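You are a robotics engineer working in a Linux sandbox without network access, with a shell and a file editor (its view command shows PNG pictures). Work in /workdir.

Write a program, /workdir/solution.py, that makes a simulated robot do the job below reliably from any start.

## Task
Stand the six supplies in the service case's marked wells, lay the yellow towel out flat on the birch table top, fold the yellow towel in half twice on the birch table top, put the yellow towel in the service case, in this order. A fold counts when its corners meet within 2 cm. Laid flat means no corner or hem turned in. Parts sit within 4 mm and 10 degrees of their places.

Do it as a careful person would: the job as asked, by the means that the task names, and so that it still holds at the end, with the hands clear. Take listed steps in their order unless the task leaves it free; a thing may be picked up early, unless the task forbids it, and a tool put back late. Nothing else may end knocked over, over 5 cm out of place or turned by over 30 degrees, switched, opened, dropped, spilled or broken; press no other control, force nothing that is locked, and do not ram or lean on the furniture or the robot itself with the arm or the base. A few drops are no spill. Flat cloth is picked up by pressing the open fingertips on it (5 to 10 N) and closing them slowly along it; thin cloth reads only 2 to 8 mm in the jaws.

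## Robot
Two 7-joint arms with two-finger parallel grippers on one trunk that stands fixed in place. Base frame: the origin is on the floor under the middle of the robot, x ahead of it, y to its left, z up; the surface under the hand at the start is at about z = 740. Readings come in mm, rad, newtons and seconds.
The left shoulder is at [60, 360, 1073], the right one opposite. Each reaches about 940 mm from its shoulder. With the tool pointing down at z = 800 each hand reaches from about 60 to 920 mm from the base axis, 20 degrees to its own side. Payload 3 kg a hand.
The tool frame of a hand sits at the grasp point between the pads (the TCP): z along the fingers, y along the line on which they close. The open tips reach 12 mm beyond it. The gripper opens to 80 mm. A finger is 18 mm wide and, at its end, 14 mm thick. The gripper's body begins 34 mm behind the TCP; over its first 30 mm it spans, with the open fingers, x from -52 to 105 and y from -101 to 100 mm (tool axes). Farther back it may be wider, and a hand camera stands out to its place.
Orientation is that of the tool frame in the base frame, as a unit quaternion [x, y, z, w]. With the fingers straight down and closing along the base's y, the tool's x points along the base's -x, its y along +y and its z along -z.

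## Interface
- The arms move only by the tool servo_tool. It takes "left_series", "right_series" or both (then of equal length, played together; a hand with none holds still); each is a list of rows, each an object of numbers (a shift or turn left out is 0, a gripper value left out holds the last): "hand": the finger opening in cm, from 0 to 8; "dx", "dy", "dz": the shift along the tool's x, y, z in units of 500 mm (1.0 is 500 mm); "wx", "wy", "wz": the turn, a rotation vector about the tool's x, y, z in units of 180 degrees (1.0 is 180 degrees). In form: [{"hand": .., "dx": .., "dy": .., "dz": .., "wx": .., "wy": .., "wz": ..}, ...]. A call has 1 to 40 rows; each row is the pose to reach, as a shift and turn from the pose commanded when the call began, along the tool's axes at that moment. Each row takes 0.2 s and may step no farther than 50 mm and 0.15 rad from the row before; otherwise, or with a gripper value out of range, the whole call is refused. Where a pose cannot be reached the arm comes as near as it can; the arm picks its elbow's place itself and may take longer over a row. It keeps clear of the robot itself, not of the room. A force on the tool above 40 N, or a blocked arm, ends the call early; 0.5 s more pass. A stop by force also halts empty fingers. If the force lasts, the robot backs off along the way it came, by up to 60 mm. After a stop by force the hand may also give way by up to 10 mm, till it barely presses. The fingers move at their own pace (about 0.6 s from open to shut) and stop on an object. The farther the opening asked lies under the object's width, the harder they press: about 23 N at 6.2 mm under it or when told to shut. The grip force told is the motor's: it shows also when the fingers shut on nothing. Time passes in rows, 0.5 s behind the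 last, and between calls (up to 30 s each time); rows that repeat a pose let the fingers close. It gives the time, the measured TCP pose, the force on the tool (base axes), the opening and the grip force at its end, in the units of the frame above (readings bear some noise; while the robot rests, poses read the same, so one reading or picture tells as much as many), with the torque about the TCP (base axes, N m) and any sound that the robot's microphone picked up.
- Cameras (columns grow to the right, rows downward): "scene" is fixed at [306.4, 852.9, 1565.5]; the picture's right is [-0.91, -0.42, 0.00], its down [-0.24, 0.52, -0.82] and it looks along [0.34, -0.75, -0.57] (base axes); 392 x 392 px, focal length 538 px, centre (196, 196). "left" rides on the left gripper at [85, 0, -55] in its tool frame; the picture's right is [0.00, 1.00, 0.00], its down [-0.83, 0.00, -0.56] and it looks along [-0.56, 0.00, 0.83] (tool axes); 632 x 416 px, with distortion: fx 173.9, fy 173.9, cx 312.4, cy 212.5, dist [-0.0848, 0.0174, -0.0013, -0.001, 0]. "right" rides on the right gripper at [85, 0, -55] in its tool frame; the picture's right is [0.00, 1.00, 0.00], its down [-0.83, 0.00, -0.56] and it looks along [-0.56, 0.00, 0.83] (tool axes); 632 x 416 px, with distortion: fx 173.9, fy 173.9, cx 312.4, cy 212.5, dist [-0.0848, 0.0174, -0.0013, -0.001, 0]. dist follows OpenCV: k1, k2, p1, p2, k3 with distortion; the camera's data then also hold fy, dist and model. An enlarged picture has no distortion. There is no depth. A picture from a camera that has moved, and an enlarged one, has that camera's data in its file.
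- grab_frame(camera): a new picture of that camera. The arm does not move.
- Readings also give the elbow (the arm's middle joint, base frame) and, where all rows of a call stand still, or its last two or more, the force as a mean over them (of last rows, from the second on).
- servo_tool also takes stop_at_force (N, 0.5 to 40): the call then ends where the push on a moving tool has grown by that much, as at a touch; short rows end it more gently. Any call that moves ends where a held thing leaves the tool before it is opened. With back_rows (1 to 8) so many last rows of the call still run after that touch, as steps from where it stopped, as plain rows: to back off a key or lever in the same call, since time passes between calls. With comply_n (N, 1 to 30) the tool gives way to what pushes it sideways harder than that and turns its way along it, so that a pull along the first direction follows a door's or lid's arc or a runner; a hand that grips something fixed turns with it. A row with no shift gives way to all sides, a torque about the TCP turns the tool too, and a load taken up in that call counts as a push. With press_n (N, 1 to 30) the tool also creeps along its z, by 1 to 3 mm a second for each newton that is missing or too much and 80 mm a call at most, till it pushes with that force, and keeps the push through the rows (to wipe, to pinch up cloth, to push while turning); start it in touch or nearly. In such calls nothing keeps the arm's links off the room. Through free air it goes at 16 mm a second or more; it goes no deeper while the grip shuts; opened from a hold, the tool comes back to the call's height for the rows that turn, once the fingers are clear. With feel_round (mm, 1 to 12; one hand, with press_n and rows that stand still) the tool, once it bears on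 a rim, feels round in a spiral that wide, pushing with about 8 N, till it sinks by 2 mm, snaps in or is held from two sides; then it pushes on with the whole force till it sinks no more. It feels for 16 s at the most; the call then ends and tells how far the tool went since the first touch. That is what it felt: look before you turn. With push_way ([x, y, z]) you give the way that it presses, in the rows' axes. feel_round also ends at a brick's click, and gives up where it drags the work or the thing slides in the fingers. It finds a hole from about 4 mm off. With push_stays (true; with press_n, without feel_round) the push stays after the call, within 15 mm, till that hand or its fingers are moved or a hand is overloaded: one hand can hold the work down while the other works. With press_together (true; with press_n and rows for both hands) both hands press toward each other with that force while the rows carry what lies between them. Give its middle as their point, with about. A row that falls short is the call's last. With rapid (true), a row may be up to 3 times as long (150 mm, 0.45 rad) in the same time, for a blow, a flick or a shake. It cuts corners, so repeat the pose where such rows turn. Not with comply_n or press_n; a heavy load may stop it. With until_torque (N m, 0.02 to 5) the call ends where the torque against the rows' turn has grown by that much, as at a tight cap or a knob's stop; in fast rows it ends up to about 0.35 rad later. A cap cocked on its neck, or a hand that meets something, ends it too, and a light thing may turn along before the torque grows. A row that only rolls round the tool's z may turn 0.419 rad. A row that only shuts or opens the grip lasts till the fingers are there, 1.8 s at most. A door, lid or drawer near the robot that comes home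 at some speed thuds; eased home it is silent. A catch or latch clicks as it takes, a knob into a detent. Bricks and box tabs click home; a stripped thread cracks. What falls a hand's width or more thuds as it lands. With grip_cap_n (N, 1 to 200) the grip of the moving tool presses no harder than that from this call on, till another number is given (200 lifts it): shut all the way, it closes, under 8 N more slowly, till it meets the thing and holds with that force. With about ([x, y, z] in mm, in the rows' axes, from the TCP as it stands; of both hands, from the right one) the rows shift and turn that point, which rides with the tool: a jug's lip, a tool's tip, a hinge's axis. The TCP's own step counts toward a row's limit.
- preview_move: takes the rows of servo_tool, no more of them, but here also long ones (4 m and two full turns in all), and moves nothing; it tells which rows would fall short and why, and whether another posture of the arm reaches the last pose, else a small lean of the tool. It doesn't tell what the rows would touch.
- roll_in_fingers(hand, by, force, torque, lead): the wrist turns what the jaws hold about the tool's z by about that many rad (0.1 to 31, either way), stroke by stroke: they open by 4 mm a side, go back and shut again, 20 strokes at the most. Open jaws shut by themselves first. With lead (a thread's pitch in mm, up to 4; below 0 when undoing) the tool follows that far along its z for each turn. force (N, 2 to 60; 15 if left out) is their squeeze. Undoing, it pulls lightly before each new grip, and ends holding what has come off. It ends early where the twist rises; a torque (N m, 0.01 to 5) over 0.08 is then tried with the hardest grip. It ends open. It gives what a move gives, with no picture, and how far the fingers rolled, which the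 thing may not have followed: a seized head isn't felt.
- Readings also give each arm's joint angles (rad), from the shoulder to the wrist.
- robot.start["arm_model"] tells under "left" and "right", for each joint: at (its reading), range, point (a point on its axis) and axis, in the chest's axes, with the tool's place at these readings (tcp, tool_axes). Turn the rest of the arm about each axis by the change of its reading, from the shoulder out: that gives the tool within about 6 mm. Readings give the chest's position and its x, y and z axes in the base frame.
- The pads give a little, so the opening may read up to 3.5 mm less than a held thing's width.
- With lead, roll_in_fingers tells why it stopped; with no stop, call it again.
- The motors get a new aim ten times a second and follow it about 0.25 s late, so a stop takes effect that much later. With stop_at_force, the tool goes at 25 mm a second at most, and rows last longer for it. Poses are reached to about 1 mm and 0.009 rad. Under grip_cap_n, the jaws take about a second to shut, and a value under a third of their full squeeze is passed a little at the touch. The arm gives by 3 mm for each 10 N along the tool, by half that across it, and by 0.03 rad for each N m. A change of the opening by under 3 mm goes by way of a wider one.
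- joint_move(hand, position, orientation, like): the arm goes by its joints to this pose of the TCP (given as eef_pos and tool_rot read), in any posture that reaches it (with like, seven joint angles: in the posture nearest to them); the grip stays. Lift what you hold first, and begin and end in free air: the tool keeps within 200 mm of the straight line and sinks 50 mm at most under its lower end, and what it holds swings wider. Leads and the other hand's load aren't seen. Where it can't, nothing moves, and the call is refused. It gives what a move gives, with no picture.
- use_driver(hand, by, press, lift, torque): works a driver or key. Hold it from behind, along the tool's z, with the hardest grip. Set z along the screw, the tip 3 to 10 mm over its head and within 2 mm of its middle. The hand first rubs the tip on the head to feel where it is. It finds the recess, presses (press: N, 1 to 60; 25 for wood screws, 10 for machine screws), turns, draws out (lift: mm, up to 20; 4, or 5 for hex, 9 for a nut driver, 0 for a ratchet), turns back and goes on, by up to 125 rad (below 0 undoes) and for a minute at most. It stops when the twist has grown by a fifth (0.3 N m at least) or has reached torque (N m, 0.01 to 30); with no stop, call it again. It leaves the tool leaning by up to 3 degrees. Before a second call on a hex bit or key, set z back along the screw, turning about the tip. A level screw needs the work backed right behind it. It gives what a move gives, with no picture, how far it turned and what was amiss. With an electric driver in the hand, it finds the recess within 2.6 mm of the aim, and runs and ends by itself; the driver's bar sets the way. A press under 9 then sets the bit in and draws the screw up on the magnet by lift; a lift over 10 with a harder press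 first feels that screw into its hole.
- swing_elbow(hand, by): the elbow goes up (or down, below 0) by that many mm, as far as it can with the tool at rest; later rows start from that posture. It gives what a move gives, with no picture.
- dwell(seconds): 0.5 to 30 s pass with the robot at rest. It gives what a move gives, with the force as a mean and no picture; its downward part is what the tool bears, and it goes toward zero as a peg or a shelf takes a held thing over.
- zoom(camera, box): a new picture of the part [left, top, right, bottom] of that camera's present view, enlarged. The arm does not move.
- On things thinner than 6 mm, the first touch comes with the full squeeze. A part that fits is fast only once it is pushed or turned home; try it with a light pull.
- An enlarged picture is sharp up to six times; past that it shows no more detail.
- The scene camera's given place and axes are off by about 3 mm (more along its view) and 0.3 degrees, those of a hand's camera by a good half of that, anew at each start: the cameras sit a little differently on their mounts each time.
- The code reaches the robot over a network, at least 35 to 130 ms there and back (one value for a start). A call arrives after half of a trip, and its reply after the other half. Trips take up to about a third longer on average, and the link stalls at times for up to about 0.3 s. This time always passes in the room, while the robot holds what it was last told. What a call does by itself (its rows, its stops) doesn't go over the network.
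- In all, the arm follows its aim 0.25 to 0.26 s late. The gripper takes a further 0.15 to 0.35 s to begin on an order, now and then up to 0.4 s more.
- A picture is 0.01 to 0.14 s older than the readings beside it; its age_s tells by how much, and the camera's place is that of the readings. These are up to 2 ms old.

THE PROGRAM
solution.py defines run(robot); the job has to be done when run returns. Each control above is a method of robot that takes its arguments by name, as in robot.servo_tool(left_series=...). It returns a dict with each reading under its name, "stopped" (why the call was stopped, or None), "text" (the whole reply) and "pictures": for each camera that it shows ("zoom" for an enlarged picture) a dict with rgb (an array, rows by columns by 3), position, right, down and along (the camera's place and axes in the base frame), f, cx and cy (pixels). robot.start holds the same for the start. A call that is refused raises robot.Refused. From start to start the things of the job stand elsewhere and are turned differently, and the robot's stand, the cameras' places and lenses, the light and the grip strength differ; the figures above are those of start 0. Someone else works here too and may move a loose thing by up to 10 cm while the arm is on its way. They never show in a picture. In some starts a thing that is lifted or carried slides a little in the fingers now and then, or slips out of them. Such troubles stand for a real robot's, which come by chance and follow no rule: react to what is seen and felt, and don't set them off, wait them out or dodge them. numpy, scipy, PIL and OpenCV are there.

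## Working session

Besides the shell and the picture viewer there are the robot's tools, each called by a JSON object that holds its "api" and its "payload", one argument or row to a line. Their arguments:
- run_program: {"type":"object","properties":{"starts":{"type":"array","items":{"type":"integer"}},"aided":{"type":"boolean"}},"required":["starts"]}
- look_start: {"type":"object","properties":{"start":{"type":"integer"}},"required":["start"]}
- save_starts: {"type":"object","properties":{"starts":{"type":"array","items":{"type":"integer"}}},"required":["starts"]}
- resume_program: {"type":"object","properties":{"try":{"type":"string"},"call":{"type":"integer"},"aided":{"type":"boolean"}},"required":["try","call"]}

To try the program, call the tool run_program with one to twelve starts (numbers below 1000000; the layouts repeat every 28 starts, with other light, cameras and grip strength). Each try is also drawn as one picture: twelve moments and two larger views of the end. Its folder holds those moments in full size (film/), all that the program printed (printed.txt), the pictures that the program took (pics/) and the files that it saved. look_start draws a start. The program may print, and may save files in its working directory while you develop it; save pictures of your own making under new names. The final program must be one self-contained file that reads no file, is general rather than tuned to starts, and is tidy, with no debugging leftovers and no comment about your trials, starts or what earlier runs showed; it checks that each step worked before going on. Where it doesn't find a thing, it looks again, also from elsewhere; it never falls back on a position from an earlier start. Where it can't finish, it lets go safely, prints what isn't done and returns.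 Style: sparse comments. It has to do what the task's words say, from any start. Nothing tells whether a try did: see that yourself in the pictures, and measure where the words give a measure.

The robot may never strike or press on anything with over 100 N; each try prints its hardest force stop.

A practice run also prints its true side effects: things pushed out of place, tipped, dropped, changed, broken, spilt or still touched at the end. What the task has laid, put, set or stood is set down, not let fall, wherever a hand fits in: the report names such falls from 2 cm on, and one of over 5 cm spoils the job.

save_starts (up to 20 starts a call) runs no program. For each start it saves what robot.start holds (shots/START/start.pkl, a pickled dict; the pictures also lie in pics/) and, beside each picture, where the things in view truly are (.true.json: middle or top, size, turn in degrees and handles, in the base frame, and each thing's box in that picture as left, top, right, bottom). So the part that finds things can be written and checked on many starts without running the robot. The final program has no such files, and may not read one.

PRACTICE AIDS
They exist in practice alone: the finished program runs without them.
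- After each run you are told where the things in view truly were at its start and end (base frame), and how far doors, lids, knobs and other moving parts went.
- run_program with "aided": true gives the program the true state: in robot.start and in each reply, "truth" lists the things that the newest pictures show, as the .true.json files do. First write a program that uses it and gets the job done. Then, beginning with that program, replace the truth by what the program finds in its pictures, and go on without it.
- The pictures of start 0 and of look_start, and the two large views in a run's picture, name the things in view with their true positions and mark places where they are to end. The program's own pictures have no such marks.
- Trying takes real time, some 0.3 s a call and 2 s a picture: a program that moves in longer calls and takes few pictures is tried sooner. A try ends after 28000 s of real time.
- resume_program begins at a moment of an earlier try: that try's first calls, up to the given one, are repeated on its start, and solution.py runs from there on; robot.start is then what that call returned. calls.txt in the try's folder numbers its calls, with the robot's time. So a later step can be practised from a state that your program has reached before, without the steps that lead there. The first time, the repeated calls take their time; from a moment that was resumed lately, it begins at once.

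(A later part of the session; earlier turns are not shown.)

```bash
cd /workdir && cat src/f_towel.py src/e_outline.py
```

```text
CLOTH = TABLE + TIP + 1.7
Pinch = namedtuple("Pinch", "place axes opening swing")


def bar(centre, z, half, turn=0.0, tilt=0.0, gap=None, yaws=(90, 90), leans=(0, 0)):
    """Both hands on a line that is turned from the y axis; yaws and leans point their fingers toward each other."""
    swing = Rot.from_rotvec(-np.radians(tilt) * vec(toward(turn + 90), 0)).as_matrix()
    return {h: (vec(centre + SIDE[h] * half * toward(turn + 90), z), swing @ ori(turn - SIDE[h] * yaw, lean), gap)
            for h, yaw, lean in zip(HANDS, yaws, leans)}


def table_edge(eyes):
    """How far ahead the light table top begins."""
    view = eyes.look_from("right", vec(420, -100, TABLE + 380), 0, vec(300, -100, TABLE), 180)
    places = grid(vec(300, -100), 150, 2)
    light = np.median(view.read(np.float32(view.rgb[..., 0]), lifted(places, TABLE)), 1)
    return places[np.gradient(light).argmax(), 0, 0]


class Towel:
    def __init__(self, rig, eyes, case, obstacles):
        self.rig, self.eyes, self.case, self.obstacles = rig, eyes, case, obstacles
        self.edge, y = table_edge(eyes), case(0, -338)[1]
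        log('edge', self.edge, case(-375, 0)[0])
        self.zone = vec(max(492 - 45 * ramp(-y, 290, 390), self.edge + 195), y)
        self.where = case(-30, -330)
        self.swing = dict.fromkeys(HANDS, 0)
        self.tail = toward(125)
        self.tried = []
        self.layered = False
        self.dice = np.random.default_rng(0)

    def overview(self):
        for spot in [self.where, self.zone] + [self.case(p) for p in ((-230, -100), (0, -60), (120, -330), (-230, 200))]:
            for _ in range(3):
                hand = "left" if spot[1] > 100 else "right"
                eye = vec(max(spot[0], 380), spot[1], TABLE + 400)
                outline = Outline(self.eyes.look_from(hand, eye, 0, vec(spot, TABLE), 280))
                if outline.area < 6000:
                    break
                moved, spot = norm(outline.middle - spot), outline.middle
                if outline.whole and moved + outline.radius < 220:
                    self.where = spot
                    outline = Outline(self.eyes.look(hand, vec(spot, TABLE), outline.radius + 15))
                    note(self.rig, outline)
                    return outline
        raise Failed("the towel was not found")

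    def both(self, *poses, **options):
        self.rig.path({h: [pose[h] for pose in poses] for h in HANDS}, **options)
        return all(norm(self.rig.at(h) - poses[-1][h][0]) < 12 for h in HANDS)

    def grips(self, hand):
        return 0.7 < self.rig.gap(hand) < 25

    def holds(self):
        return all(self.grips(h) for h in HANDS)

    def span(self):
        left, right = self.rig.aim["left"][0], self.rig.aim["right"][0]
        return (left + right)[:2] / 2, norm(left - right) / 2, wrap(heading(left - right) - 90)

    def press(self, hands, force, gap=None, hold=0):
        down = (-UP @ self.rig.aim[hands[0]][1]).tolist()
        options = {"push_way": down} if len(hands) == 1 and down[2] < 0.99 else {}
        return self.rig.go({h: (None, None, gap) for h in hands}, hold=hold, press_n=force, **options)

    def touch(self, hands, force, gap=None):
        return any(not self.press(hands, force, gap, hold=4) for _ in range(3))

    def bear(self, **forces):
        """Sinks the fingertips in short steps till each hand rests on the cloth with about its force."""
        rig = self.rig
        for _ in range(10):
            missing = {h: force - rig.force(h)[2] for h, force in forces.items()}
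            if max(map(abs, missing.values())) < 1.2:
                break
            rig.go({h: (rig.aim[h][0] - np.clip(0.36 * m, -3, 3) * UP, None, None) for h, m in missing.items()}, hold=2)
        log('  bear', [(float(rig.at(h)[2]), float(rig.force(h)[2])) for h in forces])
        return all(rig.force(h)[2] > force / 3 and rig.at(h)[2] < CLOTH + 25 for h, force in forces.items())

    def descend(self, hand, p, r, opening):
        self.rig.path({hand: [(None, None, opening), (p + 50 * UP, r, opening), (p + 7 * UP, r, opening)]}, step=25)
        return norm(self.rig.at(hand) - p - 7 * UP) < 8

    def pinch(self, hands, opening, force):
        for _ in range(3):
            if self.touch(hands, force, opening) and not self.press(hands, force, 0):
                for h in hands: log(' pinch', h, force, angles(self.rig.aim[h][1]).round(), self.rig.at(h).round(), self.rig.gap(h))
                return all(self.grips(h) for h in hands)
        return False

    def graze(self, hand, pose):
        """Shuts the fingers ever lower over the cloth till they catch its top layer."""
        for z in (19, 15) * self.layered + (11, 8.5, 6, 4, 2):
            self.rig.path({hand: [(pose.place + 22 * UP, pose.axes, None), (None, None, pose.opening),
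                                  (pose.place + z * UP, None, None)]}, step=15, hold=1)
            self.rig.move(hand, gap=0)
            if self.grips(hand):
                log(' pinch', hand, f'0.{z:02.0f}', [], self.rig.gap(hand))
                return True
        return False

    def fits(self, hand, p, r, gap):
        return (p[0] > self.edge + 45 and in_reach(hand, p, r) and in_reach(hand, p + 110 * UP, r)
                and clearance(p, r, gap, self.obstacles) > 4)

    def in_case(self, p):
        return (abs(self.case.local(p)) < [100, 145]).all()

    def hover(self, hand, p, r, gap):
        """Goes to a pose over the towel, high enough to pass the supplies."""
        self.rig.travel(hand, p, r, gap, height=CLOTH + (100 if self.case.local(self.rig.at(hand))[1] < -150 else 130))

    def corner_pose(self, hand, hold):
        """Where and how a hand can pinch behind a corner, and how far it is swung from the corner's line; or None."""
        options = itertools.product((48, 60, 75) if self.layered else (36, 46, 58), (0, 22, -22, 45, -45), (0, 10, -10, 19, -20, -30))
        for depth, swing, lean in sorted(options, key=lambda o: 4 * o[0] + abs(o[1]) + abs(o[2])):
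            line = heading(hold.inward)
            p = vec(hold.tip + depth * hold.inward - 17 * np.sin(np.radians(2 * swing)) * toward(line + 90), CLOTH + abs(lean) / 9)
            p += 9 * UP * self.in_case(p)
            if self.fits(hand, p, ori(line + swing, lean), 56):
                return Pinch(p, ori(line + swing, lean), 56, swing)
        return None

    def hem_pose(self, hand, hold, along, outline):
        """At a square corner, a pinch whose ridge runs along the hem leaves the towel its full width."""
        across = toward(heading(along) + 90)
        across = across * np.sign(across @ hold.inward)
        run, depth = ((outline.points - hold.tip) @ np.c_[along, across]).T
        rim = [run[abs(depth - d) < 4].min(initial=99) for d in (10, 39, 68)]
        for lean in (0, 10, 19, -12, -24) if max(rim) < 32 else ():
            p = vec(hold.tip + 39 * across + max(rim[0] + 14, rim[1] + 12, rim[2] + 4) * along, CLOTH + abs(lean) / 9)
            if self.fits(hand, p, ori(heading(along), lean), 48):
                return Pinch(p, ori(heading(along), lean), 48, None)
        return None

    def take(self, hand, hold, outline, along=None, lightest=6):
        """Looks at a corner again from close by and pinches it; with no force, only its top layer."""
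        def plan():
            return (along is not None and self.hem_pose(hand, hold, outline.hem(hold.tip, along), outline)
                    or self.corner_pose(hand, hold))

        pose = plan()
        for force in ((0, 4, 8, 10) if self.layered or not lightest else (lightest, 8, 10)) * bool(pose):
            self.hover(hand, pose.place + 110 * UP, pose.axes, 80)
            outline = Outline(self.eyes.look(hand, vec(hold.tip, TABLE), 125))
            outline.points = outline.points[norm(outline.points - hold.tip) < 95]
            if len(outline.points) < 60:
                break
            before, hold = hold, outline.farthest(-hold.inward)
            log('  seen', hold.tip.round(), off(self.rig, hold.tip))
            pose = (plan() if force < 10 else self.corner_pose(hand, hold)) or norm(hold.tip - before.tip) < 8 and pose
            if not pose or not self.descend(hand, pose.place + 15 * UP * (not force), pose.axes, pose.opening):
                break
            self.swing[hand] = pose.swing
            if self.pinch([hand], pose.opening, force) if force else self.graze(hand, pose):
                return True
        return False

    def release(self, opening):
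        """Opens the hands, but only low over the table."""
        rig = self.rig
        aloft = [h for h in HANDS if self.grips(h) and rig.at(h)[2] > CLOTH + 45]
        if aloft:
            inward = vec(self.edge + 150 - np.mean([rig.at(h)[0] for h in aloft]), 0, 0)
            spots = {h: rig.aim[h][0] + inward for h in aloft}
            rig.path({h: [(p, ori(angles(rig.aim[h][1])[0], 7), None), (vec(p[:2], CLOTH + 20), None, None)]
                      for h, p in spots.items()}, step=20)
        low = [h for h in HANDS if rig.at(h)[2] < CLOTH + 100]
        if low:
            rig.go({h: (None, None, max(opening, rig.gap(h))) for h in low}, hold=1)
            rig.go({h: (rig.aim[h][0] + 50 * UP, None, None) for h in low}, step=20)
        if len(low) == 2 and self.span()[1] < 125:
            apart = vec(20 * toward(self.span()[2] + 90) + [0, 70], 0)
            rig.go({h: (rig.aim[h][0] + SIDE[h] * apart + 90 * UP, None, None) for h in low})

    def draw_out(self, outline):
        """One hand hangs the towel out by a corner and trails it; the other takes its far end and is returned."""
        rig, x = self.rig, self.edge + 180
        options = [(c.worth + (c.tip @ self.tail + norm(c.tip - outline.points.mean(0))) / 55 + self.dice.normal(0, 0.15), (hand, c))
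                   for hand in HANDS for c in outline.corners() if self.corner_pose(hand, c)]
        if not options:
            raise Failed("the towel lies out of reach")
        first, hold = first_choice(options)[1]
        second, side = OTHER[first], SIDE[first]
        rig.park(second)
        if not self.take(first, hold, outline, None, 0):
            self.tail = toward(heading(self.tail) + 110)
            return None
        r = ori(self.swing[first] / 2 - 80 * side, 15)
        rig.move(first, vec(rig.at(first)[:2], CLOTH + (330 if self.in_case(rig.at(first)) else 110)), step=20)
        rig.path({first: rig.arc(first, vec(x, -190 * side, CLOTH + 420), r, height=0)}, step=25, hold=5)
        rig.move(first, vec(x, 240 * side, CLOTH + 15), r, step=25)
        eye, spot = vec(x, -190 * side, TABLE + 380), vec(x, -110 * side, TABLE)
        outline = Outline(self.eyes.look_from(second, eye, 0, spot, 200, alone=False))
        note(rig, outline)
        self.where, self.tail = vec(x, 80 * side), vec(0, -side)
        hold = outline.point(self.tail)
        ready = self.grips(first) and outline.area > 3000 and hold.tip[1] * side < -40
        return second if ready and self.take(second, hold, outline, toward(heading(hold.inward) + 42 * side)) else None

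    def take_heap(self, outline):
        """Held by opposite corners, the towel is trailed as a triangle; one hand then changes over to its tip."""
        rig, keeper = self.rig, self.draw_out(outline)
        if not keeper:
            return None
        free = OTHER[keeper]
        side = SIDE[free]
        yaws = [125 if self.swing[h] is None else 90 for h in HANDS]
        half = self.tauten(vec(self.edge + 160, 55 * side), 125, 200, yaws)
        if not self.holds() or half < 150:
            return -1 if self.holds() else None
        course = [(-22, 260, -35), (-22, 90, -30), (85, 70, -20), (215, 25, 0)]
        poses = [bar(vec(self.edge + x, 55 * side), CLOTH + z, half - 10, 0, tilt, yaws=yaws) for x, z, tilt in course]
        if not (self.both(poses[0], step=20, hold=4) and self.both(*poses[1:], step=18)):
            return None
        rig.move(free, gap=62, hold=1)
        rig.go({free: (rig.aim[free][0] + 70 * UP, None, None), keeper: (None, ori(angles(rig.aim[keeper][1])[0], 14), None)}, step=20)
        eye, spot = vec(self.edge + 80, 200 * side, TABLE + 330), vec(self.edge + 120, 40 * side, TABLE)
        self.where, self.tail = vec(self.edge + 180, 55 * side), np.zeros(2)
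        for last in (False, True):
            outline = Outline(self.eyes.look_from(free, eye, -45 * side, spot, 180, alone=False))
            note(rig, outline)
            hold = outline.point(unit([-1, -0.25 * side]))
            overhang = self.edge + 32 - hold.tip[0]
            if last or overhang < 0:
                break
            rig.shift(keeper, vec(0, -side * min(40 + 1.8 * overhang, 150), 0), step=15)
        ready = self.grips(keeper) and outline.area > 3000
        return -1 if ready and self.take(free, hold, outline, unit(rig.at(keeper)[:2] - hold.tip), 5) else None

    def best_hem(self, outline):
        """The side that is most like a whole hem, and not one that has just been tried."""
        corners, options, nearly_flat = outline.vertices(), [], outline.area > 0.95 * TOWEL ** 2
        for a, b in zip(corners, corners[1:] + corners[:1]):
            length, along = norm(a.tip - b.tip), unit(b.tip - a.tip)
            worth = np.clip([a.worth, b.worth], 0, 0.7).sum() - max(abs(length - TOWEL) - 8, 0) / 40
            for way, holds in ((-1, {"left": a, "right": b}), (1, {"left": b, "right": a})):
                turn = wrap(heading(holds["left"].tip - holds["right"].tip) - 90)
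                if -108 < turn < 38 and 215 < length < 340 and all(self.corner_pose(h, holds[h]) for h in HANDS):
                    bonus = 0.5 * (way > 0 if worth > 1.1 else turn < -55) + 1.3 * (way > 0 and nearly_flat)
                    bonus -= (1 + nearly_flat) * sum(along @ t > 0.8 for t in self.tried)
                    if not all(self.hem_pose(h, holds[h], toward(turn - 90 * SIDE[h]), outline) for h in HANDS):
                        bonus -= 0.6 * (worth > 1.1) + 1.4 * nearly_flat
                    options.append((worth + bonus + self.dice.normal(0, 0.05), (holds, way, turn, along)))
        log('  options', [(round(float(o[0]), 1), o[1][1], round(o[1][2])) for o in options])
        return first_choice(options)

    def take_hem(self, outline, holds, way, turn, along):
        log(' hem', way, round(turn), round(norm(holds['left'].tip - holds['right'].tip)))
        first, second = HANDS if turn > 15 else HANDS[::-1]
        self.tried.append(along)
        self.rig.park(second)
        if not self.take(first, holds[first], outline, toward(turn - 90 * SIDE[first])):
            return None
        p, r = self.rig.aim[first]
        if angles(r)[1] < -5:
            for slack in (0, 20, 40, 60):
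                pose = p + vec(slack * toward(turn - 90 * SIDE[first]), 8), ori(angles(r)[0])
                if in_reach(first, *pose) and clearance(*pose, 0, self.obstacles) > 3:
                    self.rig.move(first, *pose, step=12)
                    break
        return way if self.take(second, holds[second], outline, toward(turn - 90 * SIDE[second])) else None

    def tauten(self, home, least, most, yaws=(90, 90)):
        """Lifts the towel to hang over home and draws the hands apart till it pulls; gives half their distance."""
        centre, half, turn = self.span()
        half = np.clip(half - 15, least, most - 28)
        self.rig.go({h: (vec(self.rig.at(h)[:2], CLOTH + 85), None, None) for h in HANDS}, step=20)
        self.both(*[bar(centre + t * (home - centre), CLOTH + 85 + 235 * t ** 1.3, half, (1 - t) * turn, yaws=yaws)
                    for t in (0.3, 0.6, 1)], step=30, hold=3)
        self.both(bar(home, CLOTH + 320, most, yaws=yaws), step=1.5, stop_at_force=3)
        log(' taut', round(2 * self.span()[1]), self.rig.gap('left'), self.rig.gap('right'), list(self.swing.values())); rel(self.rig)
        return max(self.span()[1] - 2, least)

    def lay(self, way):
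        """Trails the towel by a taut hem, toward the robot (-1) or in over the table's edge (1)."""
        middle, y = self.zone
        half = self.tauten(vec(430, max(y, -300)), 108, 158)
        if not self.holds():
            return
        gathered = [h for h in HANDS if self.swing[h] is not None]
        yaws = [90 + ramp(half, 95, 125) * np.clip(40 * way - SIDE[h] * self.swing[h], -55, 55) if h in gathered else 90
                for h in HANDS]

        def pose(x, z, tilt, aside=0, lean=6 * ramp(-y * way, 300, 380)):
            return bar(vec(x, y + aside + 0.7 * max(146 - half, 0)), CLOTH + z, half, 0, tilt, yaws=yaws, leans=(lean, 0))

        def reached(limit, *rest):
            return next((x for x in np.linspace(limit, 450, 50) if all(in_reach(h, *p[:2]) for h, p in pose(x, *rest).items())), 450)

        end = reached(middle + 117 * way, 50, -7 * way)
        if way < 0:
            lean, drop = 22 * ramp(-y, 150, 330), 290 if gathered else 262
            start = reached(self.edge + 550, drop, 35, -20, lean)
            course = [(start - 30, 310, 35, -20, lean), (start, drop, 35, -20, lean), (start - 100, drop - 40, 30, -20, lean)]
        else:
            start, aside = self.edge - 18, max(-340 - y, 0)
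            course = [(start, 320, -35, aside), (start, 190, -35, aside), (start + 70, 180, -30), (start + 160, 170, -25)]
        if (self.both(pose(*course[0]), step=20, hold=4)
                and self.both(*[pose(*c) for c in course[1:]], pose(end - 38 * way, 42, 22 * way), step=16, hold=2)
                and self.both(pose(end - 48 * way, 14, 20 * way), pose(end - 52 * way, 6, -7 * way), step=6)):
            self.land(way, pose(end, 0, 0))
            self.where, self.tail, self.tried = vec(end - 117 * way, y), np.zeros(2), [vec(0, way)]

    def land(self, way, level):
        """The leading fingers open with the strip beyond the ridge and pull out the slack; then all four iron the ridge."""
        rig = self.rig
        self.touch(HANDS, 5)
        self.touch(HANDS, 5, 52)
        for _ in range(3):
            if not rig.go({h: (vec(p[:2] + [0, 5 * SIDE[h]], rig.aim[h][0][2]), None, None) for h, (p, _, _) in level.items()},
                          step=6, press_n=3):
                break
        rig.go({h: (vec(rig.aim[h][0][:2], CLOTH + 1), level[h][1], None) for h in HANDS}, turn=0.04)
        self.touch(HANDS, 5)
        self.touch(HANDS, 5, 76)

    def smooth(self, tip, inward):
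        """One fingertip pins the cloth while the other sweeps outward from it, which turns out a curled corner or hem."""
        rig, pin = self.rig, tip + 70 * inward
        for span, lean, hand, flip in itertools.product((80, 68, 56), (0, -15, 15, -28), HANDS[::-1], (1, -1)):
            r = ori(heading(inward) - 90 * flip, lean, -1.2 * flip)
            stroke = [(vec(pin - (gap / 2 + 7) * inward, CLOTH + abs(lean) / 9), r, gap) for gap in range(8, span + 1, 6)]
            if all(self.fits(hand, *pose) for pose in (stroke[0], stroke[-1])):
                rig.park(OTHER[hand])
                self.hover(hand, stroke[0][0] + 25 * UP, r, 8)
                rig.move(hand, stroke[0][0] + 3 * UP, r, step=12)
                self.press([hand], 5, hold=3)
                sunk = (rig.aim[hand][0] - stroke[0][0])[2]
                rig.play({hand: [(p + (sunk + 0.008 * gap) * UP, r, gap) for p, r, gap in stroke + stroke[-1:] * 2]})
                log('  smooth', hand, lean, span, off(rig, tip), round(sunk, 1), rig.force(hand), rig.last[hand + '_moment'])
                rig.shift(hand, 30 * UP, step=15)
                return

    def curls(self, outline):
        """How high each corner stands up from the table, from its shift when seen from elsewhere."""
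        eye = vec(outline.middle + [0, 220], TABLE + 400)
        tips = np.array([c.tip for c in Outline(self.eyes.look_from("right", eye, 0, vec(outline.middle, TABLE), 200)).vertices()])
        heights = [2 * (c.tip - tips[norm(tips - c.tip).argmin()])[1] for c in outline.vertices()]
        log('  curls', [(off(self.rig, c.tip), round(z)) for c, z in zip(outline.vertices(), heights)])
        return np.array(heights)

    def spread(self):
        """Lays the towel out again and again till it lies flat; gives its outline."""
        smoothed, hopeful = False, True
        for turn in itertools.count():
            outline = self.overview()
            share, corners, lenience = outline.area / TOWEL ** 2, outline.vertices(), min(turn, 12) / 2
            faults = [c for c in corners if c.worth < (0.33 if smoothed else 0.5)] + list(outline.dents())
            log('  worth', [(off(self.rig, c.tip), round(float(c.worth), 1)) for c in corners], len(faults), round(outline.narrowest(0)), round(outline.narrowest(28)))
            if not faults and share > 0.975 and outline.narrowest(0) > 300 and outline.narrowest(28) > 309 - lenience:
                heights = self.curls(outline)
                # The near left corner ends up on top of the folded towel, so one that stays curled has to go elsewhere.
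                if heights[np.argmax([c.tip @ [-1, 1] for c in corners])] > 9 + lenience:
                    self.tried = [vec(0, 1), vec(0, -1)] * 2
                else:
                    faults = [] if smoothed else list(itertools.compress(corners, heights > 17))
                    if not faults:
                        return outline
            if faults and share > 0.92 and not smoothed:
                for tip, inward, _ in faults:
                    self.smooth(tip, inward)
                smoothed = True
                continue
            if self.rig.lateness() > 1:
                raise Failed("the time ran out")
            if turn:
                self.layered = share < 0.53 and not (hopeful or self.layered and turn % 3 == 0)
            worth, hem = self.best_hem(outline)
            smoothed, hopeful = False, hem and share > 0.52 and worth > (-0.6 if share > 0.7 else 0.6)
            way = self.take_hem(outline, *hem) if hopeful else self.take_heap(outline)
            if way:
                self.lay(way)
            self.release(62)
TOWEL = 313.0
Hold = namedtuple("Hold", "tip inward worth")


def yellow(view):
    return view.tint[..., 1] - view.tint[..., 0] > 0.55


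class Outline:
    """The rim of the largest yellow patch as it lies on the table: counter-clockwise, a point each millimetre."""

    def __init__(self, view, z=TABLE + 2):
        rims = cv2.findContours(np.uint8(yellow(view)), cv2.RETR_EXTERNAL, cv2.CHAIN_APPROX_NONE)[0]
        pixels = max(rims, key=cv2.contourArea, default=np.zeros((1, 1, 2)))[:, 0]
        self.whole = pixels.min() > 0 and (pixels.max(0) + 1 < view.rgb.shape[1::-1]).all()
        rim = view.on_plane(ndimage.gaussian_filter1d(np.float32(pixels), 0.8, 0, mode="wrap"), z)[:, :2]
        run = np.cumsum(norm(rim - np.roll(rim, 1, 0)))
        self.points = np.column_stack([np.interp(np.arange(max(run[-1], 1)), run, c) for c in rim.T])
        self.area = cv2.contourArea(np.float32(self.points))
        self.middle = (self.points.min(0) + self.points.max(0)) / 2
        self.radius = abs(self.points - self.middle).max()

    def bend(self, span):
        """The rim's turn at each point in degrees, between chords of that length."""
        p = self.points @ [1, 1j]
        return np.degrees(np.angle((np.roll(p, -span) - p) * np.conj(p - np.roll(p, span))))

    def corners(self):
        """Points that jut out; a true corner is sharp and keeps its right angle, where a fold is rounded."""
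        fine, middle, wide = (self.bend(span) for span in (4, 12, 35))
        peaks = np.flatnonzero((middle > 20) & (middle == ndimage.maximum_filter1d(middle, 25, mode="wrap")))
        sharp = ndimage.maximum_filter1d(fine, 5, mode="wrap")
        worth = ramp(sharp, 25, 65) * ramp(abs(middle - 90), 50, 15) * ramp(abs(wide - 92), 60, 18)
        along = unit(np.roll(self.points, -35, 0) - np.roll(self.points, 35, 0))
        return [Hold(self.points[k], vec(-along[k, 1], along[k, 0]), worth[k]) for k in peaks]

    def farthest(self, outward):
        reach = self.points @ outward
        return Hold(self.points[reach > reach.max() - 1.5].mean(0) + 0.7 * outward, -outward, 1.0)

    def point(self, outward):
        """The corner that juts out farthest this way."""
        tip = self.farthest(outward).tip
        return Hold(tip, unit(self.points[norm(self.points - tip) < 55].mean(0) - tip), 1.0)

    def hem(self, tip, way):
        """The rim's direction from a corner, on the side that leads most nearly this way."""
        rim = np.roll(self.points, -norm(self.points - tip).argmin(), 0)
        along = max(unit(rim[[55, -55]] - rim[[8, -8]]), key=lambda chord: chord @ way)
        return along if along @ way > 0.8 else way

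    def polygon(self):
        """Indices of the three or four rim points that span the most area, counter-clockwise."""
        marks = np.unique((self.points @ toward(np.arange(0, 360, 15))).argmax(0))
        best = np.array(max(itertools.combinations(marks, min(4, len(marks))),
                            key=lambda four: cv2.contourArea(np.float32(self.points[list(four)]))))
        sides = unit(np.roll(self.points[best], -1, 0) - self.points[best])
        return best[(sides * np.roll(sides, 1, 0)).sum(1) < 0.85]

    def vertices(self):
        """The polygon's points; their worth tells how well the rim there shows a flat, square corner."""
        marks, near, wide = self.polygon(), ndimage.maximum_filter1d(self.bend(12), 7, mode="wrap"), self.bend(35)
        tips = self.points[marks]
        inward = unit(unit(np.roll(tips, 1, 0) - tips) + unit(np.roll(tips, -1, 0) - tips))
        worth = 1 - np.maximum(abs(near[marks] - 86) / 44, abs(wide[marks] - 88) / 32)
        return [Hold(*parts) for parts in zip(tips, inward, worth)]

    def dents(self):
        """Where a side falls back from the line between its corners."""
        marks = self.polygon()
        for first, last in zip(marks, np.roll(marks, -1)):
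            side = np.roll(self.points, -first, 0)[:(last - first) % len(self.points)]
            inward = toward(heading(side[-1] - side[0]) + 90)
            depth = (side - side[0]) @ inward
            if depth.max() > 15:
                yield Hold(side[depth.argmax()], inward, 0.0)

    def narrowest(self, depth):
        """The shortest line that runs this far behind a side."""
        marks = self.polygon()
        return norm(np.roll(self.points, depth, 0)[marks] - np.roll(self.points, -depth, 0)[np.roll(marks, -1)]).min()

    def size(self):
        """Width and length of the smallest rectangle around it."""
        return np.sort(cv2.minAreaRect(np.float32(self.points))[1])

    def side(self, outward):
        """The middle of the side that faces this way."""
        tips = self.points[self.polygon()]
        along = max(unit(np.roll(tips, -1, 0) - tips), key=lambda a: vec(a[1], -a[0]) @ outward)
        inward = vec(-along[1], along[0])
        band = self.points[self.points @ inward < (self.points @ inward).min() + 35]
        run = band @ along
        half = (run.min() + run.max()) / 2
        return Hold(half * along + (band[abs(run - half) < 30] @ inward).mean() * inward, inward, np.ptp(run))
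```

```bash
cd /workdir && cat src/dbg.py src/e11.py src/e20.py w.sh f.sh lay.py
```

```text
import time, pickle
_log = open('log.txt', 'w')
def log(*a): print(*a, file=_log, flush=True)
def thing(rep, name):
    for t in rep.get('truth', []):
        if t['name'] == name: return t
def brief(g, h):
    r = g.last
    return f"t={r['time_s']} p={r[h+'_eef_pos']} F={g.force(h)} gap={r[h+'_finger_gap']} gf={r[h+'_grasp_force']} {(r['stopped'] or '')[:90]}"
def tws(g):
    t = thing(g.last, 'yellow towel')
    return t and f"own={[[int(a) for a in k] for k in t['own_corners']]} open={t['lies_open']} top={t['top_z']} " + str({k: v for k, v in t.items() if k not in ('name', 'centre', 'corners', 'own_corners', 'lies_open', 'top_z')} or '')
def own(g): return np.array(thing(g.last, 'yellow towel')['own_corners'])
LIMIT = [1e9]
class Spy:
    def __init__(s, robot):
        s._r = robot; s.start = robot.start; s.Refused = robot.Refused; s.n = 0; s.zooms = 0; s.all = {t['name']: t for t in robot.start.get('truth') or [] if 'centre' in t}; s.truth = robot.start.get('truth')
    def true(s, sup):
        return s.all.get({'air duster': 'air duster can', 'screen cleaner': 'screen cleaner bottle', 'swab tube': 'foam swab tube', 'thermal paste': 'thermal paste jar', 'fan oil': 'fan oil bottle', 'solder tube': 'solder coil tube'}[sup.name])
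    def err(s, sup, p):
        t = s.true(sup)
        return None if t is None or p is None else (p[:2] - t['centre'][:2]).round(1).tolist()
    def __getattr__(s, name):
        f = getattr(s._r, name)
        def call(**kw):
            try: rep = f(**kw)
            except s._r.Refused as e:
                log('   REFUSED', name, e); raise
            if rep.get('time_s', 0) > LIMIT[0]: raise SystemError('limit')
            s.n += 1; s.zooms += name == 'zoom'
            s.truth = rep.get('truth') or s.truth
            for t in rep.get('truth') or []:
                if 'centre' in t: s.all[t['name']] = t
            if name not in ('zoom', 'grab_frame', 'preview_move'):
                extra = [l for l in rep['text'].split('\n') if l and not l.startswith(('left_', 'right_', 'chest', 'time_s', 'left joints', 'right joints', 'stops so far', 'hardest press'))]
                if extra: log(f'   [{s.n}]', ' | '.join(extra)[:330])
            return rep
        return call
def proj(c, P):
    Q = (np.atleast_2d(P) - c['position']) @ np.array([c['right'], c['down'], c['along']]).T
    x, y = Q[:, 0] / Q[:, 2], Q[:, 1] / Q[:, 2]
    return np.c_[x * c['f'] + c['cx'], y * c['f'] + c['cy']]
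def peek(g, h, P, yaw=0, pitch=0, dist=170, half=45):
    R = ori(yaw, pitch)
    p = vec(P) - dist * R @ [-0.563, 0, 0.826] - R @ [85, 0, -55]
    g.move(h, p, R, 80)
    g.robot.zoom(camera=h, box=[int(312 - 1.5 * half), 212 - half, int(312 + 1.5 * half), 212 + half])
def inhand(g, h, s):
    t = g.robot.true(s); p, r = g.pose(h); d = vec(t['centre']) - p; y = angles(r)[0]
    log('    inhand', round(d[:2] @ toward(y), 1), round(d[:2] @ toward(y + 90), 1), round(d[2], 1), 'tilt', t['tilt'], 'gap', g.gap(h))
def towel_truth(g): return g.robot.all['yellow towel']
def own(g): return np.array(towel_truth(g)['own_corners'])
def off(g, p):
    d = norm(own(g)[:, :2] - p[:2]); return f'c{d.argmin()}:{d.min():.0f}'
def tws(g):
    t = towel_truth(g)
    return f"own={[[int(a) for a in k] for k in t['own_corners']]} open={t['lies_open']} top={t['top_z']} ".replace(', ', ',') + str({k: v for k, v in t.items() if k not in ('name', 'centre', 'corners', 'own_corners', 'lies_open', 'top_z', 'box')} or '')
_notes = []
def note(g, o):
    _notes.append((g.robot.zooms, o.points, towel_truth(g))); pickle.dump(_notes, open('notes.pkl', 'wb'))
    log(f'view[{g.robot.n}] t={g.last["time_s"]} area={o.area / TOWEL ** 2:.3f}', tws(g))
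def begin(robot):
    robot = Spy(robot)
    g = Rig(robot); e = Eyes(g)
    g.path({h: g.arc(h, vec(350, 200 * SIDE[h], 850), ori(0, -10), 80) + [(vec(350, 200 * SIDE[h], 850), None, None)] for h in HANDS})
    for h in HANDS: e.calibrate(h)
    return robot, g, e
def case_truth(robot):
    t = [t for t in robot.start['truth'] if t['name'] == 'service case']
    return next((u['centre'] for u in t if 'centre' in u), None) or vec(t[0]['top'])[:2] + [0, 43]
def guarded(f, *a):
    import traceback
    try: return f(*a)
    except Exception: log(traceback.format_exc()[-260:])
def rel(g, tag=''):
    l, r = g.at('left'), g.at('right'); m = (l + r) / 2; u = unit(vec((l - r)[:2], 0)); K = own(g)
    Q = (K - m) @ np.array([np.cross(u, UP), u, UP]).T
    log('   rel' + tag, str(Q.round().astype(int).tolist()).replace(' ', ''), pairs(g))
def pairs(g):
    K = own(g); return 'pairs=' + str([int(round(norm(K[a] - K[b]))) for a, b in ((0, 1), (2, 3), (1, 2), (0, 3), (0, 2), (1, 3))]).replace(' ', '')
def resume(robot):
    robot = Spy(robot); pics = {}
    for c in ('left', 'right', 'scene'):
        rep = robot.grab_frame(camera=c); pics.update(rep['pictures'])
    robot.start = dict(robot.dwell(seconds=0.5), pictures=pics, truth=rep['truth'])
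    g = Rig(robot); e = Eyes(g)
    key = tuple(round(float(a)) for a in pics['scene']['position'])
    if key in CAL:
        for h, v in zip(HANDS, CAL[key]): e.offset[h], e.cast[h] = vec(v[:3]), vec(v[3:])
    else: log('no calibration', key)
    return robot, g, e, Frame(case_truth(robot), 0)
def closeup(g, hands=('right',)):
    for h in hands: g.robot.zoom(camera=h, box=[212, 195, 412, 330])
def folder(robot):
    robot, g, e, case = resume(robot)
    global table_edge
    table_edge = lambda eyes: case(-385, 0)[0]
    T = Folder(g, e, case, bench_points(case)); T.where = own(g)[:, :2].mean(0)
    return g, e, case, T
def state(g, tag, h): log(tag, g.at(h).round(), g.gap(h), str(own(g).astype(int).tolist()).replace(' ', ''), pairs(g))
def housed(case): return np.vstack([bench_points(case)] + [supply_points(s, vec(case(s.well), FLOOR), UP) for s in SUPPLIES])
def wrists(g): return str([[int(a) for a in np.degrees(g.joints(h)[[2, 4, 5]])] for h in HANDS]).replace(' ', '')
def run(robot):
    robot, g, e = begin(robot)
    case = Frame(case_truth(robot), 0)
    T = Folder(g, e, case, housed(case)); LIMIT[0] = 900
    try:
        for _ in range(5):
            if T.fold() and T.pack(): log('PACKED', g.last['time_s'])
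    except (Failed, SystemError) as f: log(f)
_run = run
def run(robot):
    robot = Spy(robot); guarded(_run, robot); log('END', robot.n)
python3 wl.py $@ | sed 's/worth //; s/[()]//g; s/, / /g; s/folded? //; s/grip [^ ]* [^ ]* //; s/ \[H H\]//g; s/\(taken\| in\) \[[^]]*\] \([0-9.]*\) [^ ]*/\1 \2/g; s/row [0-9]* row [0-9]*: //g; s/ at its end 1 is at the shoulder//g' | cut -c1-300
cat runs/$1_*/log.txt | sed 's/the force on the tool.*//; s/open=.*//; s/hand out of reach, approached as far as the arm can//; s/ //g' | cut -c1-130 | tr '\n' ' '; echo
import glob, numpy as np, re, sys
# per quartered result: layers bottom..top, offsets (x,y,z) from the mean; strip state before
for d in sorted(sum((glob.glob(f'runs/{a}_*') for a in sys.argv[1:]), [])):
    L=open(d+'/log.txt').read().split('\n'); order=None; seen=[]
    for i,l in enumerate(L[:-1]):
        m=re.match(r'view\[(\d+)\] t=\S+ area=(\S+) own=(\S+)',l)
        if not m or 'folded' not in L[i+1]: continue
        a=float(m[2]); K=np.array(eval(m[3]),float)
        if a>.45:
            s=np.argsort(K[:,1]); r=sorted(s[:2],key=lambda j:-K[j,2]); lf=sorted(s[2:],key=lambda j:K[j,2])
            if order is None: order=r+lf; S=K[order]
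        elif order and a<.28 and a>.24:
            Q=K[order]; Q=Q-np.r_[Q[:,:2].mean(0),Q[:,2].min()]; seen.append(' '.join(f'{c}'+','.join(str(int(round(v))) for v in Q[:,j]) for j,c in enumerate('xyz')))
    if seen: print(d[5:].replace('_start',':'),''.join(map(str,order)),'strip top-bottom R',(S[0]-S[1]).astype(int),'L',(S[3]-S[2]).astype(int),'|',seen[0],'|',seen[-1] if len(seen)>1 else '')
```

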